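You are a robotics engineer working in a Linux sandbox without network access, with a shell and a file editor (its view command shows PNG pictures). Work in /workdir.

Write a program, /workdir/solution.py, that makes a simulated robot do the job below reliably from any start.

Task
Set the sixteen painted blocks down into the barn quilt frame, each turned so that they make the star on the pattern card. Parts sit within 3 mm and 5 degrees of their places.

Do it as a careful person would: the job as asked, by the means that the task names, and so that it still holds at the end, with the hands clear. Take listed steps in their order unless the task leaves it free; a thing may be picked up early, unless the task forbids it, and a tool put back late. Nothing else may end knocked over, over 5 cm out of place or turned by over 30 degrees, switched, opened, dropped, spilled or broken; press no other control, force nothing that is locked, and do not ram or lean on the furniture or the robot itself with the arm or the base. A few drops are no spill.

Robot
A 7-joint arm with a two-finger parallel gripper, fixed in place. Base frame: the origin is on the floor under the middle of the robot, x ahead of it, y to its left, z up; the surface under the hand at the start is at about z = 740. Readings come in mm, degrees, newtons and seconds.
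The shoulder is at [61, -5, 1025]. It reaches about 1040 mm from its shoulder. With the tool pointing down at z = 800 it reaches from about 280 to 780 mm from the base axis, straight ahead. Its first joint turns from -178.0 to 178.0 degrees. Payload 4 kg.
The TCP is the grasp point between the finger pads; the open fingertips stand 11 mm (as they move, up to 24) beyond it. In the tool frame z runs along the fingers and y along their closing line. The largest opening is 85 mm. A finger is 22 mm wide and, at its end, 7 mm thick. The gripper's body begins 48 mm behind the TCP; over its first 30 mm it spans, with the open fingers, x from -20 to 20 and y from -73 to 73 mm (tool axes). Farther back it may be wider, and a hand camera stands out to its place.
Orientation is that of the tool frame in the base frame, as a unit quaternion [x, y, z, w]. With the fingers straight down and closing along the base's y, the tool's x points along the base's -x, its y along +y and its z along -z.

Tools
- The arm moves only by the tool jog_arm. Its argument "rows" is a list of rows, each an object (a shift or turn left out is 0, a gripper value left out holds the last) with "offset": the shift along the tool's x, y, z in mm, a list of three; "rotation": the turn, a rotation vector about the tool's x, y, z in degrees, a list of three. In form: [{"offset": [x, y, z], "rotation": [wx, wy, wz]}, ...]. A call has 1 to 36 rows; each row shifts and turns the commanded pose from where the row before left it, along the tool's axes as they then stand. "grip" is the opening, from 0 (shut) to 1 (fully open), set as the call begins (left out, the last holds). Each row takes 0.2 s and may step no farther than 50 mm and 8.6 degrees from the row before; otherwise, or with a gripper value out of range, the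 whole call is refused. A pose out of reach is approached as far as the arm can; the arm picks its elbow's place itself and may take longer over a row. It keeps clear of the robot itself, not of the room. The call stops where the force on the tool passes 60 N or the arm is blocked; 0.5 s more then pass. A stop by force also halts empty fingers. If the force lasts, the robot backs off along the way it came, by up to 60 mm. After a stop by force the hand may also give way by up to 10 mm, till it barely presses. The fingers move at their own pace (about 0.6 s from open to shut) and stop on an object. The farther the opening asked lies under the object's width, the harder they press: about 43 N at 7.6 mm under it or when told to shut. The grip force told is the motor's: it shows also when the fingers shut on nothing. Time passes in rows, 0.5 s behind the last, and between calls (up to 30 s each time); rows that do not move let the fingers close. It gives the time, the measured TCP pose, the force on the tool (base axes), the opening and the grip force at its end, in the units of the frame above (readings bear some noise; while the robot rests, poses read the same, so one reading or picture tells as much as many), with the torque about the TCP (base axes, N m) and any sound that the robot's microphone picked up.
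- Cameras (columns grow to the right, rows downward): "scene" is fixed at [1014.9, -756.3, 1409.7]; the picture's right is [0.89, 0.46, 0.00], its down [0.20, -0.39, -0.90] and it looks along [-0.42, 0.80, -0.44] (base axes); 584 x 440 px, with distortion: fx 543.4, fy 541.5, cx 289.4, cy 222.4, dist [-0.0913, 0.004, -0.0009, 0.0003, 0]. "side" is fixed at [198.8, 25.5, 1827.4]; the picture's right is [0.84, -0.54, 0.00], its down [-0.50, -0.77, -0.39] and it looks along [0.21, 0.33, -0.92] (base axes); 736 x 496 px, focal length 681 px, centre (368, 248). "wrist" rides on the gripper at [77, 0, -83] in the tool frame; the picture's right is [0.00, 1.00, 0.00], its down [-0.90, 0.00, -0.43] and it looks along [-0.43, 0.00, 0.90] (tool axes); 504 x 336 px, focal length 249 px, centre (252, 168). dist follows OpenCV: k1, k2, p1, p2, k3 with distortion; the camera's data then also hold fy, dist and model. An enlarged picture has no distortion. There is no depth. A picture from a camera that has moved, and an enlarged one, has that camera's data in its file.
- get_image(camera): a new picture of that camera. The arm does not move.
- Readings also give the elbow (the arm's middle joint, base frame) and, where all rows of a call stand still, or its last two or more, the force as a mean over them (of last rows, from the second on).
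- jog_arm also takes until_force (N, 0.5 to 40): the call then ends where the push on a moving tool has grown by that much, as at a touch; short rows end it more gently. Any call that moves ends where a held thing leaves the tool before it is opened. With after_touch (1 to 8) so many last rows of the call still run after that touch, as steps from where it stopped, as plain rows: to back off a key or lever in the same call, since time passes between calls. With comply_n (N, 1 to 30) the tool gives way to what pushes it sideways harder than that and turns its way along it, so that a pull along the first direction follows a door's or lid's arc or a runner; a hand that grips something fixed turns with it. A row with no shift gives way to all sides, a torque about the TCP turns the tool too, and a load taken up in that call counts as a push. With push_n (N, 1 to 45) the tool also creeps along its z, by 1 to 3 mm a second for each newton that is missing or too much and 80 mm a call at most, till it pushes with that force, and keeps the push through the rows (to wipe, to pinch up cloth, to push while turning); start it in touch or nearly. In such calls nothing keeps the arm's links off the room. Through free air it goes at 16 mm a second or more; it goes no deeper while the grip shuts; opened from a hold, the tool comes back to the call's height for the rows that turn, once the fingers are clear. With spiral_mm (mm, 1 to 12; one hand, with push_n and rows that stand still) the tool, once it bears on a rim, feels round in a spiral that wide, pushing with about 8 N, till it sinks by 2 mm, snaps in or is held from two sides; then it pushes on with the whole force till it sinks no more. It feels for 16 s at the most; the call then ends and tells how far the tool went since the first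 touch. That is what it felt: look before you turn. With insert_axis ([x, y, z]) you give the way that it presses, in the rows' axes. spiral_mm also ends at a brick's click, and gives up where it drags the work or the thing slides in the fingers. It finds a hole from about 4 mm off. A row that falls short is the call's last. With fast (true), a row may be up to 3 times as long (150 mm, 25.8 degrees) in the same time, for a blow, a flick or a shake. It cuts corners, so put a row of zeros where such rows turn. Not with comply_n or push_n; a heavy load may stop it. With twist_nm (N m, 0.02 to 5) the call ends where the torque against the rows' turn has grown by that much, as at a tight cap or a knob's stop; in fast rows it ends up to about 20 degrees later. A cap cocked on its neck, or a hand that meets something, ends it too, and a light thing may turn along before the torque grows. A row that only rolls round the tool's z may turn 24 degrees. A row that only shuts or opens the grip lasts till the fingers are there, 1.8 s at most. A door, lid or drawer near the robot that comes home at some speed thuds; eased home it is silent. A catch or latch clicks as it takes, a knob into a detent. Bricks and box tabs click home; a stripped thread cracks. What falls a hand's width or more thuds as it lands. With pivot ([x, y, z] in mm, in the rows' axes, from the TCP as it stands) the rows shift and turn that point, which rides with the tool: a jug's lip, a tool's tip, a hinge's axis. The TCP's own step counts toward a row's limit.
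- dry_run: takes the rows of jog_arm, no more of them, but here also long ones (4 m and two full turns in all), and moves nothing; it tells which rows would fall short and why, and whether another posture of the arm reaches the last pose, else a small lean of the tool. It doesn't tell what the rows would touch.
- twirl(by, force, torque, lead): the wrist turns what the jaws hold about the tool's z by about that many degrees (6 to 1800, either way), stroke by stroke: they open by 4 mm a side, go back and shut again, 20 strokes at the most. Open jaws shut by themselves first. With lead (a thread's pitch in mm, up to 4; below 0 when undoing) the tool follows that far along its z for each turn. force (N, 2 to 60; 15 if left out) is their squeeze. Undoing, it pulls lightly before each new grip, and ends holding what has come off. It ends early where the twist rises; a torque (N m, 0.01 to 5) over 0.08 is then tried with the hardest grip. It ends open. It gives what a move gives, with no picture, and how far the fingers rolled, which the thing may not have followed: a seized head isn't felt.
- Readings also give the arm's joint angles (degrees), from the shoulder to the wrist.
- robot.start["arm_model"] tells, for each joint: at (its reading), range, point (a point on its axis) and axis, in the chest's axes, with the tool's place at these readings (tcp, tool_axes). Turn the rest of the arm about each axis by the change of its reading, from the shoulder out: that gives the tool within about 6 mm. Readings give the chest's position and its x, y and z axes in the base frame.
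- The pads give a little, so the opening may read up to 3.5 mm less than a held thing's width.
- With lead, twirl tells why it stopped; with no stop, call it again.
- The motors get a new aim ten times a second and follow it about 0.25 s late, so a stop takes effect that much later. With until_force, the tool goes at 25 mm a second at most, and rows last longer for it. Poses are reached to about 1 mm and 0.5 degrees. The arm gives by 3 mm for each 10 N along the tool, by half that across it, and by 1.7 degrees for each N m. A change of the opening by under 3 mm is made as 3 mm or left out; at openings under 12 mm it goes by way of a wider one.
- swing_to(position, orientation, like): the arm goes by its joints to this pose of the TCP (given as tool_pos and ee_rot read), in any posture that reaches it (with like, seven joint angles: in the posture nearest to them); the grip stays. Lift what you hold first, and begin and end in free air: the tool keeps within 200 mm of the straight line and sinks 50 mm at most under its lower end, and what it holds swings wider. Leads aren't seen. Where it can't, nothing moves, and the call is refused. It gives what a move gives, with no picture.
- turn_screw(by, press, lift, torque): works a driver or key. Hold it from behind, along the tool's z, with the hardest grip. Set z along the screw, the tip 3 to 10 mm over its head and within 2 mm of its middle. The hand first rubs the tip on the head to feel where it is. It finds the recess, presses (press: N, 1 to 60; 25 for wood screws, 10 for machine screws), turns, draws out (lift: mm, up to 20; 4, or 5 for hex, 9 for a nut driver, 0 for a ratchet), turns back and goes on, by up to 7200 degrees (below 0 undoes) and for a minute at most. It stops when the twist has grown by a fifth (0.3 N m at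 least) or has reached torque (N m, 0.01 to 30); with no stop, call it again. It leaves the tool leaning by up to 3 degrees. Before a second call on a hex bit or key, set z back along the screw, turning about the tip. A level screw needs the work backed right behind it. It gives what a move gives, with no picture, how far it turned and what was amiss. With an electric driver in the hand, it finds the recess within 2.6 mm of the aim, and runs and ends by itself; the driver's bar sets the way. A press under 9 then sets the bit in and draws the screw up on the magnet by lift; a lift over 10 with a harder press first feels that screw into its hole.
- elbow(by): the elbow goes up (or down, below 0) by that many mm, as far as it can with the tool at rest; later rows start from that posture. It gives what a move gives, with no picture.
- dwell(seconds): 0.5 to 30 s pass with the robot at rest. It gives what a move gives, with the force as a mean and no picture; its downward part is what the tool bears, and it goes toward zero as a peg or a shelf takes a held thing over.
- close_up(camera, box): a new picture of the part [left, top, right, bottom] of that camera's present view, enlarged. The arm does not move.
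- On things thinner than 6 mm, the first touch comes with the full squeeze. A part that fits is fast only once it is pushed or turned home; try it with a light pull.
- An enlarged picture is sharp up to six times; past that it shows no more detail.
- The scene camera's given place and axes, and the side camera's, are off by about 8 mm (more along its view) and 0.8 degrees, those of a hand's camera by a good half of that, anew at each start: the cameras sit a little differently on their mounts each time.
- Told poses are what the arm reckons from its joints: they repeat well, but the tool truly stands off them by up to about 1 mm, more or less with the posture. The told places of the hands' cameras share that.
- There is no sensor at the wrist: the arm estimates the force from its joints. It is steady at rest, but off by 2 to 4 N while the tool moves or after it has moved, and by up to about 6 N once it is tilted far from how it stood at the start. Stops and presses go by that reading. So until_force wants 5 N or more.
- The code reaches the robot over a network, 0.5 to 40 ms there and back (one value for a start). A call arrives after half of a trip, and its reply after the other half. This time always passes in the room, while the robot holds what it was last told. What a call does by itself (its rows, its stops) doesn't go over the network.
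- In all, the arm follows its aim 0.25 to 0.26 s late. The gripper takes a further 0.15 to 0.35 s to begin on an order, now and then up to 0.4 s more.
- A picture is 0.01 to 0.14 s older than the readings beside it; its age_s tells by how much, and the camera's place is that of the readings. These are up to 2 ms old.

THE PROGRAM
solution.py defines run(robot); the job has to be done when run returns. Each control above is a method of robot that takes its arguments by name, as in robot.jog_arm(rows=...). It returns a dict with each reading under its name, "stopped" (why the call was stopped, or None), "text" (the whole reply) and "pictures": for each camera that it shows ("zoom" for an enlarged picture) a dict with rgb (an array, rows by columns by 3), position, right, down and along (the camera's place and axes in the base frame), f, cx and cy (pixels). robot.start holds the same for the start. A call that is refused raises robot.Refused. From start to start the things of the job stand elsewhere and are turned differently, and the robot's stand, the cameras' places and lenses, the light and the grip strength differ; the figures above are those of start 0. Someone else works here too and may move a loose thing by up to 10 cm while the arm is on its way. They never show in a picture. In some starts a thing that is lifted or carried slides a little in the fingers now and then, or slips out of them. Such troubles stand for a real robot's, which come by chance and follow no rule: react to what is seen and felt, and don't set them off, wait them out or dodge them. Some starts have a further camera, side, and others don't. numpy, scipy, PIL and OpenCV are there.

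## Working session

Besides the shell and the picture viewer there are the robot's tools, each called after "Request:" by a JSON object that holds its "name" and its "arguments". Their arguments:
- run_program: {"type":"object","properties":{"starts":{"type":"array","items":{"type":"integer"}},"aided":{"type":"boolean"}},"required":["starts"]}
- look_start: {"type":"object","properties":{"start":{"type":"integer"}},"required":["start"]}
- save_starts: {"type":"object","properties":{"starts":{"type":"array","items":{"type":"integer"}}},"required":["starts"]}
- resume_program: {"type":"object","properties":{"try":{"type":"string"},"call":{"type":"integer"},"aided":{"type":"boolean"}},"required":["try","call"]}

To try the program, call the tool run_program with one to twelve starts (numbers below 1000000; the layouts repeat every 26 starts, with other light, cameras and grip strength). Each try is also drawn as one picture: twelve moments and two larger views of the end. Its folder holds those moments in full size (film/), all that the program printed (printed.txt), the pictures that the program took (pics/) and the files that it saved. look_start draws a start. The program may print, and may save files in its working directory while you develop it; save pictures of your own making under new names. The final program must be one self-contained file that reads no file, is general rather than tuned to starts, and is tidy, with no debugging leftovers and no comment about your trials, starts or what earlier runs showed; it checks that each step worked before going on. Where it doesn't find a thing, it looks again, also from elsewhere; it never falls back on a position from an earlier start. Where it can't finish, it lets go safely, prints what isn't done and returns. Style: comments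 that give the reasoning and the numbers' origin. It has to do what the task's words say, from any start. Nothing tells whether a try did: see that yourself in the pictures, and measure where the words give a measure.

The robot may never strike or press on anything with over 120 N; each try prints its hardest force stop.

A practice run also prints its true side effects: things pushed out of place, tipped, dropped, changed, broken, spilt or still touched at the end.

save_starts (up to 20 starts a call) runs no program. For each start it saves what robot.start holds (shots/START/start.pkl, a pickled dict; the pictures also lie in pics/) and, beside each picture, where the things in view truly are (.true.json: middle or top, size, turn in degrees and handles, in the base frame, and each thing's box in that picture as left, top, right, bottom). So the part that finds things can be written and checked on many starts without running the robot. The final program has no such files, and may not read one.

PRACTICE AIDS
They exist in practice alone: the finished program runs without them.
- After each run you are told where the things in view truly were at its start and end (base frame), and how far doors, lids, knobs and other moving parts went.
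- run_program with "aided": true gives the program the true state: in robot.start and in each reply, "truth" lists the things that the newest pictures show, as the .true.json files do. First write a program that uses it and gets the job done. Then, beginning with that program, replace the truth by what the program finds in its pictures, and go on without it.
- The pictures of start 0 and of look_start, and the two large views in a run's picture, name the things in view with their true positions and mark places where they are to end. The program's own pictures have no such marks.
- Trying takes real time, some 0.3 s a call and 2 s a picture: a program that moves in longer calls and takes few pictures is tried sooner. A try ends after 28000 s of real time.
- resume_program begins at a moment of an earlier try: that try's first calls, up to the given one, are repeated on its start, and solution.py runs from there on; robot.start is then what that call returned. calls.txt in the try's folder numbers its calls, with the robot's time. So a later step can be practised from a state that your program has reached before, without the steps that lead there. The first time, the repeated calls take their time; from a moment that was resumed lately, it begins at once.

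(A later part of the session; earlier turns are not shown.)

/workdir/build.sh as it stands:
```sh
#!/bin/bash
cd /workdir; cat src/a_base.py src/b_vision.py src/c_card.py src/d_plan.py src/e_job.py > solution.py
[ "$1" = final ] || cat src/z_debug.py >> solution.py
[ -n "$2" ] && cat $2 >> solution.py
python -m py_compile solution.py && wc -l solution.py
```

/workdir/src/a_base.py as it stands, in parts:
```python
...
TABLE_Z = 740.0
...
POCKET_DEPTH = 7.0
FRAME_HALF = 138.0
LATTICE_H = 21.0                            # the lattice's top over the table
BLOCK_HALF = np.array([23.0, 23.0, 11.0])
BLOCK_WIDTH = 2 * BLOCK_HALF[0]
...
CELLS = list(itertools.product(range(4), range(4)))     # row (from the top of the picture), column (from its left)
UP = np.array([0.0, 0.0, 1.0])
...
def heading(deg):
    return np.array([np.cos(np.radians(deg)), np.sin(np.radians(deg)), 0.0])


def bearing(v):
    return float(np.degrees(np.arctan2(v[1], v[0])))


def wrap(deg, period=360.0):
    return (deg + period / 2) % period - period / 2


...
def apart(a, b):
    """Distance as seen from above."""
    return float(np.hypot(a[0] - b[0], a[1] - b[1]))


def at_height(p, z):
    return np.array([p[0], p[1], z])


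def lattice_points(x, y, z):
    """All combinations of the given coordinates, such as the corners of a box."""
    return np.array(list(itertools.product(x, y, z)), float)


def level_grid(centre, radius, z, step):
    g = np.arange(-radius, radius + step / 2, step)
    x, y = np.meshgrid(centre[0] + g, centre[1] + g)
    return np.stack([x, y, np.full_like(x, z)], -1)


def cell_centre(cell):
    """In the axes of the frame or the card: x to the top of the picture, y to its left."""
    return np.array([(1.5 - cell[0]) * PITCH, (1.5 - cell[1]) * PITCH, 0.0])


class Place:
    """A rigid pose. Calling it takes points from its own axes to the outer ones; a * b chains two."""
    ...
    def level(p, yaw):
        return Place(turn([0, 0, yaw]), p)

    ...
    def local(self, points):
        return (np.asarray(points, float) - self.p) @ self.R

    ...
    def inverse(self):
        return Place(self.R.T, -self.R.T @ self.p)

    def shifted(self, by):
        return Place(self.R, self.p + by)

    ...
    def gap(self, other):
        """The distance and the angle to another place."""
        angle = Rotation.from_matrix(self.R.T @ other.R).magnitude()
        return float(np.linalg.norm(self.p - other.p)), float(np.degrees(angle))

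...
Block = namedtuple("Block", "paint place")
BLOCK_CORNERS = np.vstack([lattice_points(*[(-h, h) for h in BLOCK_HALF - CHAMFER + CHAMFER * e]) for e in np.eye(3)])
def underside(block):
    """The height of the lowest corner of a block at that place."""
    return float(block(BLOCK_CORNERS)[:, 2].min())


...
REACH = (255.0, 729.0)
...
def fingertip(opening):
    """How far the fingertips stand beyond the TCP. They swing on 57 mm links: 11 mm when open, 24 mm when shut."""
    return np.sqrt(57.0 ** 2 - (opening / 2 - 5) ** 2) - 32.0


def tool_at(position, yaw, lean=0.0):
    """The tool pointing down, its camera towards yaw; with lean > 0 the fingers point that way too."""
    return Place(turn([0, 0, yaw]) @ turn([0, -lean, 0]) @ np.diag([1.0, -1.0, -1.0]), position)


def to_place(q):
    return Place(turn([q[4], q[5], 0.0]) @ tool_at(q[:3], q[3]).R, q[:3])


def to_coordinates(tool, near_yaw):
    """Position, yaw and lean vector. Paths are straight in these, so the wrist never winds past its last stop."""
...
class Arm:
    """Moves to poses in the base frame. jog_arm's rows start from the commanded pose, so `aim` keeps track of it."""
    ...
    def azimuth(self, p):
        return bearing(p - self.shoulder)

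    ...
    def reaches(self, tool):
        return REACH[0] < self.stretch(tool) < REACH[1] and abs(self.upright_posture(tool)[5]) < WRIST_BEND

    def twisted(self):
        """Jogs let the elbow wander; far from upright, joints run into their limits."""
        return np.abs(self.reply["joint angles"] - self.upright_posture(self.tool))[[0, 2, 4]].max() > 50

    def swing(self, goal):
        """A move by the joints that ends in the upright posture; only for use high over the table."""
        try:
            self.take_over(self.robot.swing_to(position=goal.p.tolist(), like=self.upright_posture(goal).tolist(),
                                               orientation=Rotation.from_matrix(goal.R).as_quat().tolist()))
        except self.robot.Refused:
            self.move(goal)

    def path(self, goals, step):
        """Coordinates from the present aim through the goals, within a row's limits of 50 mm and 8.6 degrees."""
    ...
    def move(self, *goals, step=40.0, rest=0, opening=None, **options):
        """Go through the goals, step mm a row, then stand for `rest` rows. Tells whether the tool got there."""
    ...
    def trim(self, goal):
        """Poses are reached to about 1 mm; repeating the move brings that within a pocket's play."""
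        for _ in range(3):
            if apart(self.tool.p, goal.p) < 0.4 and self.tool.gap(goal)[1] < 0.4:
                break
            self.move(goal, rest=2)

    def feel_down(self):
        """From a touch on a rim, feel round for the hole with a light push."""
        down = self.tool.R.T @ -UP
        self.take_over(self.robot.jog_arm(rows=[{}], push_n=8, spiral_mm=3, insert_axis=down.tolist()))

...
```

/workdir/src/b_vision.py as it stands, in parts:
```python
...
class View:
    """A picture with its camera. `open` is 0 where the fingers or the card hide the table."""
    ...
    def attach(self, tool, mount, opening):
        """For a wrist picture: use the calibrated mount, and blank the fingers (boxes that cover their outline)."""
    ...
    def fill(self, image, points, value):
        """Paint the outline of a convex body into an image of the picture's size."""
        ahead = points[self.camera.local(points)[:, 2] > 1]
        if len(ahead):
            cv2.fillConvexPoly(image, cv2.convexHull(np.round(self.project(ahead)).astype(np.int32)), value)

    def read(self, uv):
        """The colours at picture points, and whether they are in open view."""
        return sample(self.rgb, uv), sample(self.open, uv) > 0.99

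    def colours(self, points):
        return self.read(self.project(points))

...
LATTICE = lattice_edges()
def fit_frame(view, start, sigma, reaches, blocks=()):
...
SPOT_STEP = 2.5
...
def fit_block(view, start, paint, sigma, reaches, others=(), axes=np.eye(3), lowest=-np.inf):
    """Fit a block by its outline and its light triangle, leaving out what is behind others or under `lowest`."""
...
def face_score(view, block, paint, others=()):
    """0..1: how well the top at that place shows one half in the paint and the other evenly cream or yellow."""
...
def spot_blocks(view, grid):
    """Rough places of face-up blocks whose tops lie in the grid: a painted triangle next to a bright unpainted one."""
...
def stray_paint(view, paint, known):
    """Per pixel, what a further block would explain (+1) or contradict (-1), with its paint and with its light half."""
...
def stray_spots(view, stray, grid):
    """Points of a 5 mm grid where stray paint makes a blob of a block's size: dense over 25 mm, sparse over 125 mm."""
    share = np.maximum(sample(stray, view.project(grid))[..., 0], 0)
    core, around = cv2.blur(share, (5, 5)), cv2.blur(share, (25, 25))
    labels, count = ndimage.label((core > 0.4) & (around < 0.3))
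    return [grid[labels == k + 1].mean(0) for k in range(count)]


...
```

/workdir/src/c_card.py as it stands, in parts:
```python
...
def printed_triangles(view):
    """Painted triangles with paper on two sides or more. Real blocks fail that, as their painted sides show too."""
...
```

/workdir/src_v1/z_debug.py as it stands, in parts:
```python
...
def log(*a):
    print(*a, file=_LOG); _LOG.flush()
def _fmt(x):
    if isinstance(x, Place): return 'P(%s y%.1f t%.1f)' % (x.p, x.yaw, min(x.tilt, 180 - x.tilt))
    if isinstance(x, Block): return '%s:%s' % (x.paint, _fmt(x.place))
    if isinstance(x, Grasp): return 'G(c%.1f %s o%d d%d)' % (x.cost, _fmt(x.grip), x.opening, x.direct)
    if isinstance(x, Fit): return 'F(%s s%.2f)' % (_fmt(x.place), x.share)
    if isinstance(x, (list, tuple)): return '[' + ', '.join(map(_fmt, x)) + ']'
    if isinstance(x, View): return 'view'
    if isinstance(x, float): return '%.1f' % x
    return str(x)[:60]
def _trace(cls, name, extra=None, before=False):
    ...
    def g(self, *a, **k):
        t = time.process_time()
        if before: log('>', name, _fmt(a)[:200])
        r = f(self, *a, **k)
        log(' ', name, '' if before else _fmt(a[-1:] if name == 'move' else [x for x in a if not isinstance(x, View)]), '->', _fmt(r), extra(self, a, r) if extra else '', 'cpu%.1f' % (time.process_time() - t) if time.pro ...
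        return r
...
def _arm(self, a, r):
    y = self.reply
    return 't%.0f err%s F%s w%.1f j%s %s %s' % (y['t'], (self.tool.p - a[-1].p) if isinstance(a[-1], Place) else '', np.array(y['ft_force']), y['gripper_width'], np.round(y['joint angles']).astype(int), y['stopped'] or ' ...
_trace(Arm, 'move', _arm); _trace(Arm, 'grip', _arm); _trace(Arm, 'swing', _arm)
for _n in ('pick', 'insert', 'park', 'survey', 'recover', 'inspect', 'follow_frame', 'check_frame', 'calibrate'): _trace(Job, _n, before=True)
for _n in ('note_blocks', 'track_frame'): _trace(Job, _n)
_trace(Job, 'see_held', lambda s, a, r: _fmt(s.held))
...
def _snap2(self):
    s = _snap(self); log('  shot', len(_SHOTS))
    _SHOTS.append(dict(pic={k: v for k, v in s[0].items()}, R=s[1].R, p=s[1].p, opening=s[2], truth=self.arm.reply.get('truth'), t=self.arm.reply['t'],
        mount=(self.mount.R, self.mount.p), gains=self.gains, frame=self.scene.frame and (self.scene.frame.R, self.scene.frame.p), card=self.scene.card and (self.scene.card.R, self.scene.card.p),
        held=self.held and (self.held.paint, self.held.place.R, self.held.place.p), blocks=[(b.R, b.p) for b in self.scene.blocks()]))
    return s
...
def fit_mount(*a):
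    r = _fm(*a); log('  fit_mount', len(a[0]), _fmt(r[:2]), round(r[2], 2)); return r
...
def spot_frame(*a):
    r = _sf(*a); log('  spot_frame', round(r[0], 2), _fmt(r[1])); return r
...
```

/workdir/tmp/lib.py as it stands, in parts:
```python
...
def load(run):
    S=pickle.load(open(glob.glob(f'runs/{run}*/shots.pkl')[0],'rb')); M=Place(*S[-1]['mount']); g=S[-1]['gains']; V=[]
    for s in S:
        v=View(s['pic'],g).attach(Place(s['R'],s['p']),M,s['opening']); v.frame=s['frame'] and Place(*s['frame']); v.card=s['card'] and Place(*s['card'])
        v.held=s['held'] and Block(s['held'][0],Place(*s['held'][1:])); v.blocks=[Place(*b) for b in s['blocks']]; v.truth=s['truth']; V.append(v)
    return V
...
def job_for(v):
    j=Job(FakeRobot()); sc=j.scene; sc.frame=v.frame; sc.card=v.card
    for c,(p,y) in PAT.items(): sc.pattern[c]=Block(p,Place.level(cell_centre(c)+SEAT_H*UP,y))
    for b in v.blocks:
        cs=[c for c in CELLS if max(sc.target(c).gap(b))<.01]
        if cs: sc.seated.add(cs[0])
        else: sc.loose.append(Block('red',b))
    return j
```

```bash
cd /workdir && cat > src/d_plan.py <<'EOF'


# ---------------------------------------------------------------------------------------------------------- planning

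# The card's board from the middle of its print (the title is on the left), and the plate that it stands on behind.
CARD_X, CARD_Y = (-150.0, 150.0), (-150.0, 275.0)
CARD_PLATE = 150.0
CARD_MARGIN = 8.0                           # its place is read to about 3 mm across the view and twice that along it
SEAT_H = BLOCK_HALF[2] - POCKET_DEPTH       # a seated block's middle over the lattice
TRAVEL_Z = TABLE_Z + LATTICE_H + SEAT_H + BLOCK_HALF[2] + 14    # loads pass low, just clear of the seated blocks
LOOK_BACK = 70.0                            # from here a block about to be gripped shows whole, past the fingers
MOUNT = Place(np.array([(0, 1, 0), (-0.9026, 0, -0.4305), (-0.4305, 0, 0.9026)]).T, (77, 0, -83))   # the camera's
LEANS = np.arange(-30, 61, 2)               # beyond these the camera or the hand's back comes down to the table


def hand_spheres(opening):
    """Spheres (x, y, z, radius; tool axes) that fill the hand, from its given sizes and its outline in pictures."""
    half, tip = opening / 2, fingertip(opening)
    pads = lattice_points((-7.5, -2.5, 2.5, 7.5), (-half - 3.5, half + 3.5), (tip - 3.5, tip - 11, tip - 19))
    parts = [(pads, 3.5),
             (lattice_points((0,), (-half - 6.5, half + 6.5), (tip - 14, tip - 24, tip - 34)), 6.5),    # their backs
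             (lattice_points((0,), (-half - 12, half + 12), (tip - 56,)), 22),                          # links
             (lattice_points((0,), (-52, -20, 20, 52), (-70, -95)), 24),                                # body
             ([(-42, 0, -104), (-42, 0, -125)], 16),                                                    # its back
             ([(80, 0, -88)], 22),                                                                      # camera
             ([(60, -30, -150), (60, 30, -150)], 28),                                                   # its bracket
             (lattice_points((0,), (0,), (-130, -175, -220, -265, -310)), 50)]                          # wrist
    return np.vstack([np.c_[centres, np.full(len(centres), radius)] for centres, radius in parts])


BLOCK_SPHERES = np.c_[lattice_points((-18, 0, 18), (-18, 0, 18), (-5, 5)), np.full(18, 6.5)]


def spheres_at(place, spheres):
    return np.c_[place(spheres[:, :3]), spheres[:, 3]]


def clearance(spheres, boxes):
    """The least gap from the spheres to the table and to boxes, each given as its place and half sizes."""
    least = np.min(spheres[:, 2] - spheres[:, 3]) - TABLE_Z
    for place, half in boxes:
        outside = np.abs(place.local(spheres[:, :3])) - half
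        distance = np.linalg.norm(np.maximum(outside, 0), axis=1) + np.minimum(outside.max(1), 0)
        least = min(least, np.min(distance - spheres[:, 3]))
    return float(least)


def beyond(sides, points):
    """How far points lie outside a convex outline, as seen from above."""
    return (points[:, :2] @ sides[:, :2].T + sides[:, 2]).max(1)


def grip_on(side, lean, below, up):
    """The tool in a block's axes: pinching over its middle, the pads' lowest corner `below` mm under that middle."""
    tool = tool_at((0, 0, 0), side, lean)
    pads = tool(lattice_points((-11, 11), (0,), (fingertip(BLOCK_WIDTH),)))
    pinch = pads.mean(0) - 6 * tool.R[:, 2]
    return tool.shifted(up * (np.max((pinch - pads) @ up) - below) - pinch)


def pocket_grips(block):
    """Grips that can go into a pocket: the fingertips stay over the lattice, and slim enough between neighbours."""
    if block.tilt > 35:
        return []
    return [grip_on(side, lean, lean ** 2 / 200, UP) for side in range(0, 360, 90) for lean in (0, 6, -6, 12, -12, 18)]


def moving_grips(block):
    """Deeper grips at any lean, for a block that is only to be set down again; askew too, if it lies flat."""
    up = block.R[2]
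    if abs(up[2]) > 0.98:
        options = itertools.product((0, 10, -10, 20, -20, 30, -30), LEANS[::3] + 180 * (up[2] < 0), (7,))
    else:
        options = itertools.product((0,), range(-180, 180, 6), (7, -2))
    return [grip_on(side + skew, lean, below, up) for skew, lean, below in options for side in range(0, 360, 90)]


def set_down(grip):
    """The lean at which a block so held is best set on the table, after the cost of what is then left to do.

    A block of 46 by 22 mm falls on its face from any tilt under 64 degrees; it is let go at 40 at most. The hand's
    leans span 90 degrees, so one that lies face down is first stood on its edge, and laid face up with another grip.
    """
    ups = np.stack([np.sin(np.radians(LEANS)), 0 * LEANS, -np.cos(np.radians(LEANS))])      # in the tool's axes
    hand = hand_spheres(BLOCK_WIDTH)
    clear = (hand[:, :3] @ ups - hand[:, 3:]).min(0) > (grip.local(BLOCK_CORNERS) @ ups).min(0) + 1.5
    tilt = np.degrees(np.arccos(np.clip(grip.R[2] @ ups, -1, 1)))
    for turns_left, (rest, slack) in enumerate(((0, 40), (90, 10), (180, 40))):
        off = np.where(clear, np.abs(tilt - rest), np.inf)
        if off.min() <= slack:
            return 25 * turns_left + (off.min() / 15) ** 2, LEANS[off.argmin()]
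    return np.inf, None


def backed_off(tool, by=LOOK_BACK):
    return tool.shifted(-by * tool.R[:, 2])


def lifted(tool, block):
    """The tool raised so that the block in it is at travelling height, or at least off what it lay on."""
    return tool.shifted(UP * max(TRAVEL_Z - underside(block), 14))


# direct: the block goes straight into a pocket. Costs only rank choices: 1 is as bad as 6 degrees of lean.
Grasp = namedtuple("Grasp", "cost grip opening direct")
PARKING_COST = 7.0


class Scene:
    """What is known to stand where, and the choice of grips, places and ways among it."""

    def __init__(self, arm):
        self.arm = arm
        self.frame = self.card = None
        self.pattern = {}           # cell: the block that belongs there, in the frame's axes
        self.seated = set()         # cells seen to hold their block
        self.loose = []             # the other blocks that have been seen
        self.setbacks = []          # tool poses at which a pick came to nothing
        self.table_corners = self.table_sides = self.room_sides = None

    def outline_table(self):
        """Nothing shows the walls, so only the space over the things on the table, and towards the robot, is trusted."""
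        foot = self.card(lattice_points(CARD_X[:1], CARD_Y, (0,)))
        frame = self.frame(lattice_points(*[(-FRAME_HALF, FRAME_HALF)] * 2, (0,)))
        known = np.vstack([foot, frame, *(block.place.p for block in self.loose)])[:, :2]
        table = ConvexHull(known)
        self.table_corners, self.table_sides = known[table.vertices], table.equations
        self.room_sides = ConvexHull(np.vstack([known, self.arm.shoulder[:2]])).equations

    def target(self, cell):
        return self.frame * self.pattern[cell].place

    def open_cells(self):
        return [cell for cell in CELLS if cell not in self.seated]

    def blocks(self):
        return [Block(self.pattern[cell].paint, self.target(cell)) for cell in self.seated] + self.loose

    def missing(self):
        """The paints of which fewer blocks are known than the pattern takes."""
        return list(Counter(b.paint for b in self.pattern.values()) - Counter(b.paint for b in self.blocks()))

    def neighbours(self, place):
        """The places of the blocks near enough to hide one that is there."""
        return [b.place for b in self.blocks() if 18 < np.linalg.norm(b.place.p - place.p) < 130]

    def over_frame(self, points, margin=0.0):
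        return np.abs(self.frame.local(points)[..., :2]).max(-1) < FRAME_HALF + margin

    def card_boxes(self):
        middle, width = np.mean(CARD_Y), np.ptp(CARD_Y) / 2
        plate = Place.level(self.card((CARD_X[0], middle, 0)), self.card.yaw) * Place.level((CARD_PLATE / 2, 0, 0), 0)
        return [(Place(self.card.R, self.card((0, middle, 0))), np.array([CARD_X[1], width, 2]) + CARD_MARGIN),
                (plate, np.array([CARD_PLATE / 2, width, 4]) + CARD_MARGIN)]

    def boxes(self, but=None, near=None):
        """The obstacles; of the blocks, only those that a hand at `near` can touch."""
        frame = (self.frame.shifted(-LATTICE_H / 2 * UP), np.array([FRAME_HALF, FRAME_HALF, LATTICE_H / 2]))
        blocks = [b.place for b in self.blocks() if b is not but and (near is None or apart(b.place.p, near) < 250)]
        return self.card_boxes() + [frame] + [(place, BLOCK_HALF) for place in blocks]

    def strain(self, tool):
        """The cost of a pose: it grows towards the stops of the last joint and of the elbow, and is endless past them."""
        roll, stretch = abs(self.arm.roll(tool)), self.arm.stretch(tool)
        if roll > 165 or not self.arm.reaches(tool):
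            return np.inf
        return (roll / 100) ** 3 + max(0, stretch - 705) / 8 + max(0, 280 - stretch) / 10

    def overhang(self, spheres):
        """How far the hand stands out past the trusted space. Things stand 70 mm or more from walls; 50 are used."""
        return max(0.0, np.max(beyond(self.room_sides, spheres) + spheres[:, 3]) - 50)

    def assess(self, block, grip, direct):
        """A grasp with the widest opening that has room on the way in and out, or None."""
        tool = block.place * grip
        lean, top = 180 - tool.tilt, lifted(tool, block.place)
        if lean > LEANS[-1] + 1 or abs(tool.R[2, 1]) > 0.6:     # the closing line at most 37 degrees off level
            return None
        cost = max(self.strain(stop) for stop in (tool, backed_off(tool), top))
        if cost == np.inf:
            return None
        cost += lean / 6 + abs(wrap(bearing(grip.R[:, 1]), 90)) / 3
        cost += 4 * sum(max(tool.gap(tried)) < 10 for tried in self.setbacks)
        boxes = self.boxes(block, block.place.p)
        width = 2 * BLOCK_HALF @ np.abs(grip.R[:, 1])
        # The narrowest opening is for the 14 mm between seated blocks, where the fingers' backs may brush them.
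        for play, worry, needed in ((16, 0, 1.5), (10, 1, 1.5), (4, 4, -1.5)):
            hand = hand_spheres(width + play)
            stops = [backed_off(tool, back) for back in (0, 20, 45, LOOK_BACK)] + [top]
            swept = np.vstack([spheres_at(stop, hand) for stop in stops])
            room = clearance(swept, boxes)
            if room > needed:
                cost += worry + max(0, 4 - room) / 2 + (self.overhang(swept) / 7) ** 2
                return Grasp(cost, grip, width + play, direct)
        return None

    def best_grasp(self, block):
        """The grasp that is cheapest together with where the block then goes, or None."""
        best = Grasp(np.inf, None, None, None)
        for grasp in filter(None, (self.assess(block, grip, True) for grip in pocket_grips(block.place))):
            if grasp.cost < best.cost:
                cost = grasp.cost + self.best_cell(block, grasp.grip)[0]
                best = grasp._replace(cost=cost) if cost < best.cost else best
        if best.cost > 2 * PARKING_COST:
            # Parking is followed by another pick; the second PARKING_COST stands for that.
            grasps = filter(None, (self.assess(block, grip, False) for grip in moving_grips(block.place)))
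            grasps = [grasp._replace(cost=grasp.cost + 2 * PARKING_COST + set_down(grasp.grip)[0]) for grasp in grasps]
            for grasp in sorted(grasps, key=lambda grasp: grasp.cost)[:8]:
                if grasp.cost < best.cost and self.parking_place(block, grasp.grip):
                    return grasp
        return best if best.grip else None

    def placing_cost(self, place, grip, but=None):
        tool = place * grip
        stops = (tool, lifted(tool, place), backed_off(tool))
        cost = max(self.strain(stop) for stop in stops)
        if cost == np.inf:
            return cost
        swept = np.vstack([spheres_at(stop, hand_spheres(BLOCK_WIDTH)) for stop in stops])
        if self.overhang(swept) > 12 or clearance(swept, self.boxes(but, place.p)) < 0:
            return np.inf
        return cost

    def best_cell(self, block, grip):
        """The cost and the cell of the easiest pocket for a block so held; no loose block may lie over it."""
        def vacant(place):
            return all(clearance(spheres_at(other.place, BLOCK_SPHERES), [(place, BLOCK_HALF + (3, 3, 50))]) > -1
                       for other in self.loose if other is not block and apart(other.place.p, place.p) < 70)

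        cells = [cell for cell in self.open_cells() if self.pattern[cell].paint == block.paint]
        return min([(self.placing_cost(self.target(cell), grip, block), cell) for cell in cells
                    if vacant(self.target(cell))], default=(np.inf, None))

    def parking_place(self, block, grip):
        """A place for a block so held: on known table, in easy reach, with room for open fingers all round it."""
        lean = set_down(grip)[1]
        if lean is None:
            return None
        spots = level_grid(self.frame.p, 500, TABLE_Z, 20).reshape(-1, 3)
        good = (beyond(self.table_sides, spots) < 0) & ~self.over_frame(spots, 55)
        for place, half in self.card_boxes():
            good &= (np.abs(place.local(spots)) - half).max(1) > 70
        for other in self.blocks():
            good &= (other is block) | (np.linalg.norm((spots - other.place.p)[:, :2], axis=1) > 85)
        radius = np.linalg.norm((spots - self.arm.shoulder)[:, :2], axis=1)
        costs = 3 * np.maximum(abs(radius - 530) - 110, 0) + np.linalg.norm(spots - block.place.p, axis=1)
        for spot in spots[good][np.argsort(costs[good])][:100]:
            for roll in (0, 30, -30, 60, -60, 100, -100, 140, -140):
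                place = Place(tool_at(spot, self.arm.azimuth(spot) + roll, lean).R @ grip.R.T, spot)
                place = place.shifted((TABLE_Z - underside(place)) * UP)
                if self.placing_cost(place, grip, block) < np.inf:
                    return place
        return None

    def lookouts(self, point):
        """Up to three easy poses that show a point on the table from 240 mm, from sides as different as can be."""
        options, chosen = [], []
        for roll, lean in itertools.product((0, 50, -50, 100, -100, 150, -150), range(-12, 61, 12)):
            tool = backed_off(tool_at(at_height(point, TABLE_Z + 30), self.arm.azimuth(point) + roll, lean), 150)
            hand = spheres_at(tool, hand_spheres(85))
            cost = self.strain(tool) + (lean + 12) / 10 + self.overhang(hand)
            if cost < 25 and clearance(hand, self.boxes(near=point)) > 15:
                options.append((cost, tool))
        while options and len(chosen) < 3:
            merits = [min((apart(tool(MOUNT.p), other(MOUNT.p)) for other in chosen), default=0) - 10 * cost
                      for cost, tool in options]
            chosen.append(options.pop(int(np.argmax(merits)))[1])
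        return chosen

    def route(self, goal, opening, held=None):
        """Poses to pass through to the goal, itself the last: straight if that is free, else by ever wider detours."""
        spheres = hand_spheres(opening)
        if held is not None:
            spheres = np.vstack([spheres, spheres_at(held, BLOCK_SPHERES)])
        boxes = self.boxes()

        def margins(tools):
            swept = np.vstack([spheres_at(tool, spheres) for tool in tools])
            stretch = np.array([self.arm.stretch(tool) for tool in tools])
            return np.array([np.min(swept[:, 2] - swept[:, 3]) - TRAVEL_Z + 6, clearance(swept, boxes) - 5,
                             -self.overhang(swept), stretch.min() - REACH[0], REACH[1] - stretch.max()])

        allowed = np.minimum(margins([self.arm.tool, goal]), 0) - 3     # no way can be better than its two ends

        def free(goals):
            return np.all(margins([to_place(q) for q in self.arm.path(goals, 20)]) > allowed)

        if free([goal]):
            return [goal]
        a, b = self.arm.aim, to_coordinates(goal, self.arm.azimuth(goal.p))
        chance = np.random.default_rng(0)
        for spread in np.linspace(20, 260, 400):
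            vias = []
            for share in np.sort(chance.random(1 if spread < 120 else 2)):
                q = a + (b - a) * share
                q[:3] += spread * chance.uniform((-1, -1, 0), (1, 1, 0.7))
                q[3:] = (a + (b - a) * np.clip(share + chance.normal(0, 0.3), 0, 1))[3:]
                vias.append(to_place(q))
            if all(self.strain(via) < np.inf for via in vias) and free(vias + [goal]):
                return vias + [goal]
        return None
EOF
cat > src/e_job.py <<'EOF'


# ----------------------------------------------------------------------------------------------------------- the job

SQUEEZE = 34.0      # well under a block's width: the full force, and the jaws visibly close if the block gets away
RELEASE = 50.0      # frees a seated block and keeps the fingers off its neighbours


class GiveUp(Exception):
    pass


class Job:
    def __init__(self, robot):
        self.robot = robot
        self.arm = Arm(robot)
        self.scene = Scene(self.arm)
        self.mount = MOUNT
        self.gains = np.ones(3)     # take the colour cast out of the wrist pictures
        self.held = None            # the block in the fingers, in the tool's axes
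        self.doubts = []            # points where a block that isn't accounted for may lie

    # ---- the first look round

    def snap(self):
        return self.robot.get_image(camera="wrist")["pictures"]["wrist"], self.arm.tool, self.arm.opening

    def develop(self, shot):
        picture, tool, opening = shot
        return View(picture, self.gains).attach(tool, self.mount, opening)

    def look(self):
        return self.develop(self.snap())

    def aloft(self, p, radii, z, roll=0.0, lean=0.0):
        """A pose at height z, as nearly over p as these distances from the shoulder allow."""
        arm = self.arm
        spot = arm.shoulder + heading(arm.azimuth(p)) * np.clip(apart(p, arm.shoulder), *radii)
        return tool_at(at_height(spot, z), arm.azimuth(p) + roll, lean)

    def hub(self, z, roll=0.0, lean=0.0):
        """High over the frame there is room to turn and lean the hand every way."""
        return self.aloft(self.scene.frame.p, (480, 620), z, roll, lean)

    def over_lattice(self, frame, roll=0.0):
        """From here the frame just fills the picture."""
        return self.aloft(frame.p, (330, 620), TABLE_Z + 210, roll)

    def panorama(self):
        """Three pictures that together take in the table and the card."""
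        shots = []
        for roll in (-75, 0, 75):
            self.arm.swing(self.hub(TABLE_Z + 390, roll, 48))
            shots.append(self.snap())
        return shots

    def find_frame(self):
        """Find the frame in the first pictures, or else by looking round. Gives the views taken while calibrating."""
        arm, scene = self.arm, self.scene
        start = arm.tool
        views = [View(picture) for picture in self.robot.start["pictures"].values()]
        arm.move(self.aloft(start.p, (330, 600), TABLE_Z + 310, arm.roll(start)), opening=85)
        for roll in (0, -70, 70, -140, 140, None):
            score, scene.frame = spot_frame(views, arm.shoulder, 900)
            if score > 0.4:
                arm.move(self.hub(TABLE_Z + 310))
                arm.swing(self.hub(TABLE_Z + 310))
                views = self.calibrate()
                if views:
                    return views
            if roll is not None:
                arm.swing(self.aloft(start.p, (380, 420), TABLE_Z + 390, roll, 25))
                views = [self.look()]
        raise GiveUp("the frame was not found")

    def calibrate(self):
        """See the lattice from far and near and from all sides: that tells the camera's errors from the frame's place."""
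        arm, scene = self.arm, self.scene
        shots = self.panorama()
        score, frame = spot_frame(map(self.develop, shots), scene.frame.p, 300)
        if score < 0.4:
            return None
        for roll in (135, 45, -45, -135):
            arm.swing(self.over_lattice(frame, roll))
            shots.append(self.snap())
        views = [self.develop(shot) for shot in shots]
        fits = [fit_frame(view, frame, (15, 15, 6, 1, 1, 3), (12, 6, 3, 2)) for view in views]
        sightings = [(view, fit.matches) for view, fit in zip(views, fits) if fit.share > 0.4]
        if len(sightings) < 5:
            return None
        mount, frame, scatter = fit_mount(sightings, self.mount, frame)
        if scatter > 0.7:       # pixels; views that agree leave half of that
            return None
        self.mount, scene.frame = mount, frame
        rgb, seen = self.develop(shots[-1]).colours(frame(LATTICE[0] + 6 * LATTICE[2]))
        white = np.median(rgb[seen], 0)
        self.gains = self.gains * (1, 1, 0.91) * white[1] / white       # the lattice is a warm white
        return [self.develop(shot) for shot in shots]

    def find_card(self, views):
        """Read the pattern, if need be from further pictures aimed at what shows of it."""
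        scene = self.scene
        for roll, lean in ((0, 54), (-40, 54), (40, 54), (-100, 48), (100, 48), (0, 60), (None, None)):
            reading = next(filter(None, map(read_card, views)), None)
            if reading:
                break
            if roll is None:
                raise GiveUp("the pattern card could not be read")
            view, triangles = max(((view, printed_triangles(view)) for view in views), key=lambda v: len(v[1]))
            if len(triangles) >= 6:
                middle = (np.median([corners.mean(0) for _, corners in triangles], 0) - view.centre) / view.focal
                roll = roll / 4 + wrap(bearing(view.camera.R @ (*middle, 1)) - self.arm.azimuth(scene.frame.p))
            self.arm.swing(self.hub(TABLE_Z + 390, np.clip(roll, -100, 100), lean))
            views = [self.look()]
        scene.card, printed = reading
        # The top of the picture goes to the frame's side that is next to the card.
        scene.frame = Place.level(scene.frame.p, scene.card.yaw + wrap(scene.frame.yaw - scene.card.yaw, 90))
        for cell in CELLS:
            paint, place = min(printed, key=lambda block: apart(block.place.p, cell_centre(cell)))
            scene.pattern[cell] = Block(paint, place.shifted(SEAT_H * UP))

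    # ---- keeping track of the frame and the blocks

    def track_frame(self, view, hiding=(), rough=None):
        """The frame as this picture shows it, or None. Its level part is kept as the frame's place."""
        scene = self.scene
        blocks = [block.place for block in scene.blocks()] + list(hiding)
        fit = fit_frame(view, rough or scene.frame, (3, 3, 1, 0.2, 0.2, 1), (6, 3, 2), blocks)
        if fit.share < 0.42:
            return None
        scene.frame = Place.level(at_height(fit.place.p, scene.frame.p[2]), fit.place.yaw)
        return fit.place

    def follow_frame(self, view):
        """Like track_frame, for a picture of the whole frame, which may have been moved."""
        scene = self.scene
        score, rough = spot_frame([view], scene.frame.p, 300)
        if score > 0.3 and apart(rough.p, scene.frame.p) > 6:
            fit = fit_frame(view, rough, (6, 6, 0.5, 0.1, 0.1, 3), (8, 4, 2))
            if fit.share > max(0.3, fit_frame(view, scene.frame, (3, 3, 0.5, 0.1, 0.1, 1), (6, 3, 2)).share):
                scene.frame = Place.level(fit.place.p, scene.frame.yaw + wrap(fit.place.yaw - scene.frame.yaw, 90))
        return self.track_frame(view)

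    def sits(self, view, frame, cell):
        """Whether a close picture shows the cell's block down in its pocket, and turned as the pattern has it.

        A seated block's corners are seen within 1.5 mm of their places; one that hangs on the rim is 7 mm up there.
        """
        paint, place = self.scene.pattern[cell].paint, frame * self.scene.pattern[cell].place
        others = self.scene.neighbours(place)
        if np.linalg.norm(place.p - view.camera.p) > 350 or face_score(view, place, paint, others) < 0.8:
            return False
        fit = fit_block(view, place, paint, (4, 4, 0.1, 0.1, 0.1, 5), (4, 2, 1.5), others, lowest=frame.p[2] + 2)
        return fit.share > 0.4 and np.linalg.norm(fit.place(BLOCK_CORNERS) - place(BLOCK_CORNERS), axis=1).max() < 2

    def note_blocks(self, view, centre, radius):
        """Note the blocks round a point that sit in their pockets or lie face up on the table, and give them."""
        scene, found = self.scene, []
        board = lattice_points(np.linspace(CARD_X[0] + 30, CARD_X[1], 12), np.linspace(*CARD_Y, 12), (0,))
        view.fill(view.open, scene.card(board), 0.0)        # its foot is left open, as a block may show against it
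        cells = [cell for cell in scene.open_cells() if apart(scene.target(cell).p, centre) < radius
                 and face_score(view, scene.target(cell), scene.pattern[cell].paint) > 0.4]
        frame = cells and self.track_frame(view, [scene.target(cell) for cell in cells])
        for cell in cells:
            if frame and self.sits(view, frame, cell):
                scene.seated.add(cell)
                found.append(Block(scene.pattern[cell].paint, scene.target(cell)))
        lying = []
        for paint, rough in spot_blocks(view, level_grid(centre, radius, TABLE_Z + 2 * BLOCK_HALF[2], SPOT_STEP)):
            if scene.over_frame(rough.p, 15) or any(apart(block.place.p, rough.p) < 30 for block in lying):
                continue
            others = [place for place in scene.neighbours(rough) if apart(place.p, rough.p) > 40]
            fit = fit_block(view, rough, paint, (6, 6, 0.1, 0.1, 0.1, 8), (5, 3, 1.5), others)
            if fit.share > 0.45 and face_score(view, fit.place, paint, others) > 0.7:
                lying.append(Block(paint, fit.place))
        found += lying
        scene.loose = lying + [old for old in scene.loose
                               if all(np.linalg.norm(old.place.p - new.place.p) > 20 for new in found)]
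        return found

    def refit(self, view, block):
        """A block at any tilt, measured anew from about its known place; None if the picture doesn't bear it out."""
        scene = self.scene
        lowest = scene.frame.p[2] + 2 if scene.over_frame(block.place.p) else -np.inf
        fit = fit_block(view, block.place, block.paint, (2, 2, 2, 3, 3, 3), (5, 3, 1.5),
                        scene.neighbours(block.place), lowest=lowest)
        return Block(block.paint, fit.place) if fit.share > 0.35 else None

    def note_tumbled(self, views, point):
        """Look for one missing block, lying any way, in several views of a point."""
        scene, candidates = self.scene, []
        for paint in scene.missing():
            strays = [stray_paint(view, paint, scene.blocks()) for view in views]
            place, area = fit_tumbled(views, strays, point, 150)
            candidates.append((area, Block(paint, place)))
        area, block = max(candidates, key=lambda candidate: candidate[0])
        if area > 400:          # a block shows 1000 mm2 of paint or more, part of which other blocks may claim
            seen = list(filter(None, (self.refit(view, block) for view in views)))
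            if 2 * len(seen) > len(views):
                scene.loose.append(block)

    def inspect(self, point):
        """Look at a point from one side after the other, till a missing block has turned up there."""
        scene, views = self.scene, []
        known = len(scene.blocks())
        for tool in scene.lookouts(point):
            if self.travel(tool, 85):
                views.append(self.look())
                self.note_blocks(views[-1], point, 170)
                if len(scene.blocks()) > known:
                    return
        if views and scene.missing():
            self.note_tumbled(views, point)

    def note_strays(self, views):
        """Paint that no known block explains, on the table or just past its known part, is worth a closer look."""
        scene = self.scene
        grid = level_grid(scene.frame.p, 700, TABLE_Z + BLOCK_HALF[2], 5)
        for view, paint in itertools.product(views, scene.missing()):
            for spot in stray_spots(view, stray_paint(view, paint, scene.blocks()), grid):
                if beyond(scene.table_sides, spot[None])[0] < 130 and all(apart(spot, p) > 70 for p in self.doubts):
                    self.doubts.append(spot)
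        self.doubts.sort(key=lambda p: beyond(scene.table_sides, p[None])[0])

    def survey(self, views):
        for view in views:
            self.note_blocks(view, self.scene.frame.p, 620)

    def search(self, from_hub):
        """Look for missing blocks: all round from over the frame, or from over the corners of the table."""
        scene = self.scene
        if from_hub:
            if self.travel(self.hub(TABLE_Z + 310), 85):
                views = [self.develop(shot) for shot in self.panorama()]
                self.arm.swing(self.hub(TABLE_Z + 310))
                self.survey(views)
                self.note_strays(views)
            return
        for corner in scene.table_corners:
            if scene.missing() and any(self.travel(tool, 85) for tool in scene.lookouts(at_height(corner, TABLE_Z))):
                views = [self.look()]
                self.survey(views)
                self.note_strays(views)

    def check_frame(self):
        """Look the whole frame over from two sides. Blocks that aren't seen to sit get a closer look."""
        scene, confirmed = self.scene, set()
        for roll in (50, -50):
            if self.travel(self.over_lattice(scene.frame, roll), 85):
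                view = self.look()
                frame = self.follow_frame(view)
                confirmed |= {cell for cell in scene.seated - confirmed if frame and self.sits(view, frame, cell)}
        self.doubts += [scene.target(cell).p for cell in scene.seated - confirmed]
        scene.seated = confirmed

    # ---- handling

    def holding(self):
        """The pads give by up to 3.5 mm; a block held askew is as wide as its diagonal at most."""
        return BLOCK_WIDTH - 4 < self.arm.opening < BLOCK_WIDTH * np.sqrt(2)

    def travel(self, goal, opening=None):
        """Go to a pose round what is known. If the arm only lagged or strayed, it tries once more from there."""
        arm, held = self.arm, self.held and self.held.place
        for _ in range(2):
            goals = self.scene.route(goal, max(arm.opening, opening or 0), held)
            if goals and arm.move(*goals, opening=opening):
                return True
            if not goals or arm.reply["stopped"]:
                break
        return False

    def pick(self, block, grasp):
        """Look again from just short of the grip, since the block may have been moved; then take it and lift it."""
        arm, scene = self.arm, self.scene
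        if not self.travel(backed_off(block.place * grasp.grip), grasp.opening):
            return False
        scene.loose.remove(block)
        view = self.look()
        there = [new for new in self.note_blocks(view, block.place.p, 140) if apart(new.place.p, block.place.p) < 30]
        if not there:
            there = list(filter(None, [self.refit(view, block)]))
            scene.loose += there
        if not there:
            self.doubts.append(block.place.p)
            return False
        if there[0] not in scene.loose or there[0].paint != block.paint or max(there[0].place.gap(block.place)) > 12:
            return False
        block, grasp = there[0], scene.assess(there[0], grasp.grip, grasp.direct)
        if not grasp:
            return False
        tool = block.place * grasp.grip
        scene.loose.remove(block)
        self.held = Block(block.paint, grasp.grip.inverse())
        if not (arm.move(backed_off(tool, 35), opening=grasp.opening) and arm.move(tool, until_force=14)):
            return False
        arm.grip(SQUEEZE)
        self.held = Block(block.paint, arm.tool.inverse() * block.place)
        return self.holding() and arm.move(lifted(tool, block.place), step=20) and self.holding()

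    def see_held(self, view):
        """Measure how the block sits in the fingers. It can have slid along the pads, and turned about their line."""
        paint, place = self.held
        view.open, blanked = np.ones_like(view.open), view.open     # the camera sees it whole between the fingers
        starts = [view.tool * place.shifted((0, -place.p[1], slid)) for slid in (0, 6)]
        fits = [fit_block(view, start, paint, (4, 0.5, 5, 1, 6, 1), (12, 6, 3, 2), axes=view.tool.R) for start in starts]
        view.open = blanked
        fit = max(fits, key=lambda fit: fit.share)
        if fit.share < 0.35:
            return None
        self.held = Block(paint, view.tool.inverse() * fit.place)
        return fit.place

    def lower_into(self, seat):
        """Lower the tool to where the block is seated. Tells whether it got over halfway down the pocket."""
        arm = self.arm
        brink = seat.shifted((POCKET_DEPTH + 4) * UP)
        if arm.move(brink, step=10, rest=2, until_force=14):
            arm.trim(brink)
            arm.move(seat, step=2, until_force=16)
            if self.holding() and arm.tool.p[2] - seat.p[2] > 3:
                arm.feel_down()
        return self.holding() and arm.tool.p[2] - seat.p[2] < 3

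    def insert(self, cell):
        """Carry the held block to its pocket, set it in and look at it. False leaves it in the fingers, or lost."""
        arm, scene = self.arm, self.scene
        for _ in range(3):
            target = scene.target(cell)
            if not (self.travel(lifted(target * self.held.place.inverse(), target)) and self.holding()):
                return False
            view = self.look()
            block = self.see_held(view)
            grip = self.held.place.inverse()
            if not block or scene.placing_cost(target, grip) == np.inf:
                return False
            frame = self.track_frame(view, [block])
            if not frame:
                if self.travel(self.over_lattice(scene.frame)) and self.holding():
                    self.follow_frame(self.look())
                continue
            seat = Place.level((frame * scene.pattern[cell].place).p, scene.target(cell).yaw) * grip
            if self.lower_into(seat):
                self.let_go(RELEASE)
                self.note_blocks(self.look(), target.p, 40)
                if cell not in scene.seated:
                    self.doubts.append(target.p)
                return True
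            if not self.holding():
                return False
            arm.move(lifted(seat, target), step=10)
        self.doubts.append(scene.target(cell).p)    # something may lie in the way
        return False

    def park(self):
        """Set the held block on a free spot, feeling for the table, to be taken again with a better grip."""
        arm, scene = self.arm, self.scene
        grip = self.held.place.inverse()
        place = scene.parking_place(Block(self.held.paint, arm.tool * self.held.place), grip)
        if not (place and self.travel(lifted(place * grip, place)) and self.holding()):
            return False
        if arm.move((place * grip).shifted(18 * UP), step=15):
            arm.move((place * grip).shifted(-2 * UP), step=4, until_force=10)
        if not self.holding():
            return False
        self.let_go(arm.opening + 14)
        if not any(apart(new.place.p, place.p) < 40 for new in self.note_blocks(self.look(), place.p, 70)):
            self.doubts.append(place.p)
        return True

    def let_go(self, opening):
        """Open, rise till the fingertips are over the block, and draw back to where the camera sees it."""
        arm = self.arm
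        arm.grip(opening)
        self.held = None
        clear = arm.tool.shifted(16 * UP)
        arm.move(clear, backed_off(clear, 55), step=15)

    def recover(self):
        """After a failed step: set down what is still held, right where it is, and mark the spot for a look."""
        arm = self.arm
        block = arm.tool * self.held.place
        if self.holding() and arm.reply["grip_force"] > 10:
            arm.move(arm.tool.shifted((TABLE_Z - underside(block)) * UP), step=4, until_force=10)
        self.let_go(max(arm.opening + 4, RELEASE))
        self.doubts.append(block.p)

    def handle_next(self):
        """Take one loose block a step further. False if there is none that can be gripped."""
        scene = self.scene

        def turn_of(block):
            # Those that keep failing go last, those that lie on the frame first. Else the easiest to reach go first,
            # which makes room for parking the far ones.
            failed = sum(apart(tool.p, block.place.p) < 30 for tool in scene.setbacks)
            reach = abs(apart(block.place.p, self.arm.shoulder) - 450)
            return failed // 2, not scene.over_frame(block.place.p, 25), reach

        wanted = {scene.pattern[cell].paint for cell in scene.open_cells()}
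        for block in sorted(scene.loose, key=turn_of):
            grasp = block.paint in wanted and scene.best_grasp(block)
            if grasp:
                break
        else:
            return False
        if self.pick(block, grasp):
            cost, cell = scene.best_cell(self.held, self.held.place.inverse())
            if not (grasp.direct and cost < np.inf and self.insert(cell)) and self.holding():
                self.park()
        else:
            scene.setbacks.append(block.place * grasp.grip)
        if self.held:
            self.recover()
        return True

    def work(self):
        arm, scene = self.arm, self.scene
        views = self.find_frame()
        self.find_card(views[:3])
        self.survey(views)
        scene.outline_table()
        self.note_strays(views)
        checked, searches = False, 0
        for _ in range(150):        # some 20 steps do it when nothing goes wrong
            if arm.twisted() and self.travel(self.hub(TABLE_Z + 240)):
                arm.swing(self.hub(TABLE_Z + 240))
            if self.doubts and scene.missing():
                self.inspect(self.doubts.pop(0))
                continue
            self.doubts = []
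            if self.handle_next():
                checked = False
            elif not checked:
                self.check_frame()
                checked = True
            elif not scene.open_cells():
                return
            elif searches < 6:
                self.search(from_hub=searches % 2 == 0)
                searches += 1
            else:
                raise GiveUp("blocks could not be found or reached")
        raise GiveUp("blocks would not go into their pockets")

    def stand_down(self):
        """Leave nothing in the fingers, and the hand clear of the table."""
        if self.held:
            self.recover()
        if self.scene.room_sides is not None:
            self.travel(self.over_lattice(self.scene.frame))


def run(robot):
    job = Job(robot)
    try:
        job.work()
    except (GiveUp, robot.Refused) as reason:
        places = ", ".join(f"row {row + 1} column {column + 1}" for row, column in job.scene.open_cells())
        print(f"Not done: {reason}. No block is seen to sit at {places}.")
    job.stand_down()
EOF
python - <<'EOF'
import re
s=open('/workdir/src/z_debug.py').read()
s=s.replace("blocks=[(b.R, b.p) for b in self.scene.blocks()]","blocks=[(b.place.R, b.place.p, b.paint) for b in self.scene.blocks()]")
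s=s.replace("'inspect', 'follow_frame', 'check_frame', 'calibrate')","'inspect', 'follow_frame', 'check_frame', 'calibrate', 'search', 'note_tumbled')")
s=s.replace("for _n in ('note_blocks', 'track_frame'): _trace(Job, _n)","for _n in ('note_blocks', 'track_frame', 'refit'): _trace(Job, _n)\n_trace(Job, 'note_strays', lambda s, a, r: _fmt(s.doubts))\n_trace(Arm, 'feel_down', lambda s, a, r: _arm(s, [0], r) + s.reply['text'][:300].replace(chr(10), ' | '))")
s+='''
_ft = fit_tumbled
def fit_tumbled(*a):
    r = _ft(*a); log('  fit_tumbled', len(a[0]), _fmt(r[0]), 'tilt %.0f' % r[0].tilt, 'area %.0f' % r[1]); return r
_bg = Scene.best_grasp
def _bg2(self, b):
    t = time.process_time(); r = _bg(self, b)
    if r is None or time.process_time() - t > 1: log('  best_grasp', _fmt(b), _fmt(r), 'cpu%.1f' % (time.process_time() - t))
    return r
Scene.best_grasp = _bg2
'''
s=s.replace("'%s:%s' % (x.paint, _fmt(x.place))","'%s:%s%s' % (x.paint, _fmt(x.place), 'DOWN' if x.place.tilt > 90 else '')")
open('/workdir/src/z_debug.py','w').write(s)
s=open('/workdir/tmp/lib.py').read()
s=s.replace("v.blocks=[Place(*b) for b in s['blocks']]","v.blocks=[Place(*b[:2]) for b in s['blocks']]; v.paints=[b[2] if len(b)>2 else 'red' for b in s['blocks']]")
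s=s.replace("for b in v.blocks:","for b,pp in zip(v.blocks,v.paints):").replace("Block('red',b)","Block(pp,b)")
s=s.replace("    return j","    sc.outline_table()\n    return j")
open('/workdir/tmp/lib.py','w').write(s)
EOF
cat > tmp/t16.py <<'EOF'
import sys; sys.path.insert(0,'tmp')
exec(open('tmp/lib.py').read())
for run,p,yaw in (('009_start8',(509,813,751),95),('009_start14',(957,192,751),-36)):
    V=load(run); j=job_for(V[7]); sc=j.scene; j.scene.loose=[]; j.survey(V[:7]); sc.outline_table(); print(len(sc.loose),sc.missing()); j.note_strays(V[:7]); print(j.doubts)
    for d in j.doubts: print([(t.p,round(t.yaw),round(180-t.tilt)) for t in sc.lookouts(d)])
    for b in sc.loose:
        t=time.time(); g=sc.best_grasp(b); print(b.place.p, g and (round(g.cost,1),round(180-g.grip.tilt),round(g.grip.yaw),g.direct), round(time.time()-t,1))
    for dy in (0,10,20,30,40,50,60,70,80):
        b=Block('red',Place.level(p,yaw+dy)); sc.loose=[b]
        t=time.time(); g=sc.best_grasp(b); print('  ',dy, g and (round(g.cost,1),round(180-g.grip.tilt),round(g.grip.yaw),round(g.opening)), round(time.time()-t,1))
EOF
./build.sh dev && python tmp/t16.py
```

```text
1548 solution.py
16 []
[]
[294.61 316.32 750.99] (np.float64(0.0), 0, 0, True) 0.0
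[749.95 330.14 750.99] (np.float64(2.7), 12, 90, True) 0.0
[680.06 277.37 751.  ] (np.float64(0.0), 0, 0, True) 0.0
[198.23 585.96 750.99] (np.float64(2.4), 0, 90, True) 0.0
[411.9  579.84 750.99] (np.float64(0.1), 0, 90, True) 0.0
[469.47 723.87 750.99] (np.float64(19.0), 30, 90, False) 0.2
[288.59 475.54 750.99] (np.float64(0.0), 0, -90, True) 0.0
[207.33 430.06 750.99] (np.float64(0.0), 0, 180, True) 0.0
[616.43  63.68 750.99] (np.float64(0.0), 0, 0, True) 0.0
[490.62 131.25 751.  ] (np.float64(0.0), 0, 0, True) 0.0
[638.33 174.33 751.  ] (np.float64(0.0), 0, -90, True) 0.0
[324.08 634.96 751.  ] (np.float64(0.5), 0, 0, True) 0.0
[510.01 814.02 751.  ] (np.float64(50.7), 54, 120, False) 0.1
[843.74 198.39 751.  ] (np.float64(9.3), 18, 180, True) 0.0
[779.26  90.61 751.  ] (np.float64(4.0), 12, 90, True) 0.0
[652.3  -17.67 751.  ] (np.float64(2.1), 0, 180, True) 0.0
   0 (np.float64(50.1), 54, -60, 79) 0.1
   10 (np.float64(37.2), 48, -60, 79) 0.1
   20 (np.float64(33.5), 48, -70, 75) 0.1
   30 (np.float64(30.2), 48, -80, 69) 0.1
   40 (np.float64(26.8), 48, -90, 62) 0.1
   50 (np.float64(28.6), 42, -90, 50) 0.1
   60 (np.float64(32.0), 42, -100, 57) 0.1
   70 (np.float64(35.3), 42, -110, 63) 0.1
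   80 (np.float64(38.6), 42, -120, 67) 0.1Traceback (most recent call last):
  File "/workdir/tmp/t16.py", line 4, in <module>
    V=load(run); j=job_for(V[7]); sc=j.scene; j.scene.loose=[]; j.survey(V[:7]); sc.outline_table(); print(len(sc.loose),sc.missing()); j.note_strays(V[:7]); print(j.doubts)
                   ~~~~~~~^^^^^^
  File "<string>", line 31, in job_for
  File "<string>", line 123, in outline_table
TypeError: 'NoneType' object is not callable
```

```bash
cd /workdir && sed -i "s/('009_start8',(509,813,751),95),//; s/j=job_for(V\[7\])/j=job_for(V[9])/" tmp/t16.py && python tmp/t16.py
```

```text
Traceback (most recent call last):
  File "/workdir/tmp/t16.py", line 3, in <module>
    for run,p,yaw in (('009_start14',(957,192,751),-36)):
        ^^^^^^^^^
ValueError: too many values to unpack (expected 3)
```

```bash
cd /workdir && sed -i "s/(957,192,751),-36)):/(957,192,751),-36),):/" tmp/t16.py && python tmp/t16.py | sed 's/np.float64//g'
```

```text
16 []
[]
[372.72 453.71 750.99] ((0.0), 0, 0, True) 0.0
[511.29  46.03 750.99] ((0.0), 0, -90, True) 0.0
[248.67 291.26 750.99] ((0.0), 0, -90, True) 0.0
[510.14 602.16 750.99] ((6.3), 12, 90, True) 0.0
[705.32 117.41 751.  ] ((0.1), 0, 0, True) 0.0
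[637.83 -50.49 751.  ] ((0.1), 0, 180, True) 0.0
[862.21  43.66 751.  ] ((5.4), 18, 0, True) 0.0
[395.2  171.63 751.  ] ((0.1), 0, 90, True) 0.0
[215.32 468.7  751.  ] ((2.3), 0, -90, True) 0.0
[464.79 503.14 751.  ] ((0.0), 0, 0, True) 0.0
[255.12 557.1  751.  ] ((1.8), 6, -90, True) 0.0
[308.97 625.98 751.  ] ((4.0), 12, 0, True) 0.0
[957.91 192.55 751.  ] None 0.1
[642.88  62.7  751.  ] ((0.0), 0, 90, True) 0.0
[ 700.07 -102.52  751.  ] ((6.0), 12, -90, True) 0.0
[709.15  -0.25 751.  ] ((0.0), 0, 180, True) 0.0
   0 None 0.1
   10 None 0.1
   20 None 0.1
   30 None 0.1
   40 None 0.1
   50 None 0.1
   60 None 0.1
   70 None 0.1
   80 None 0.1
```

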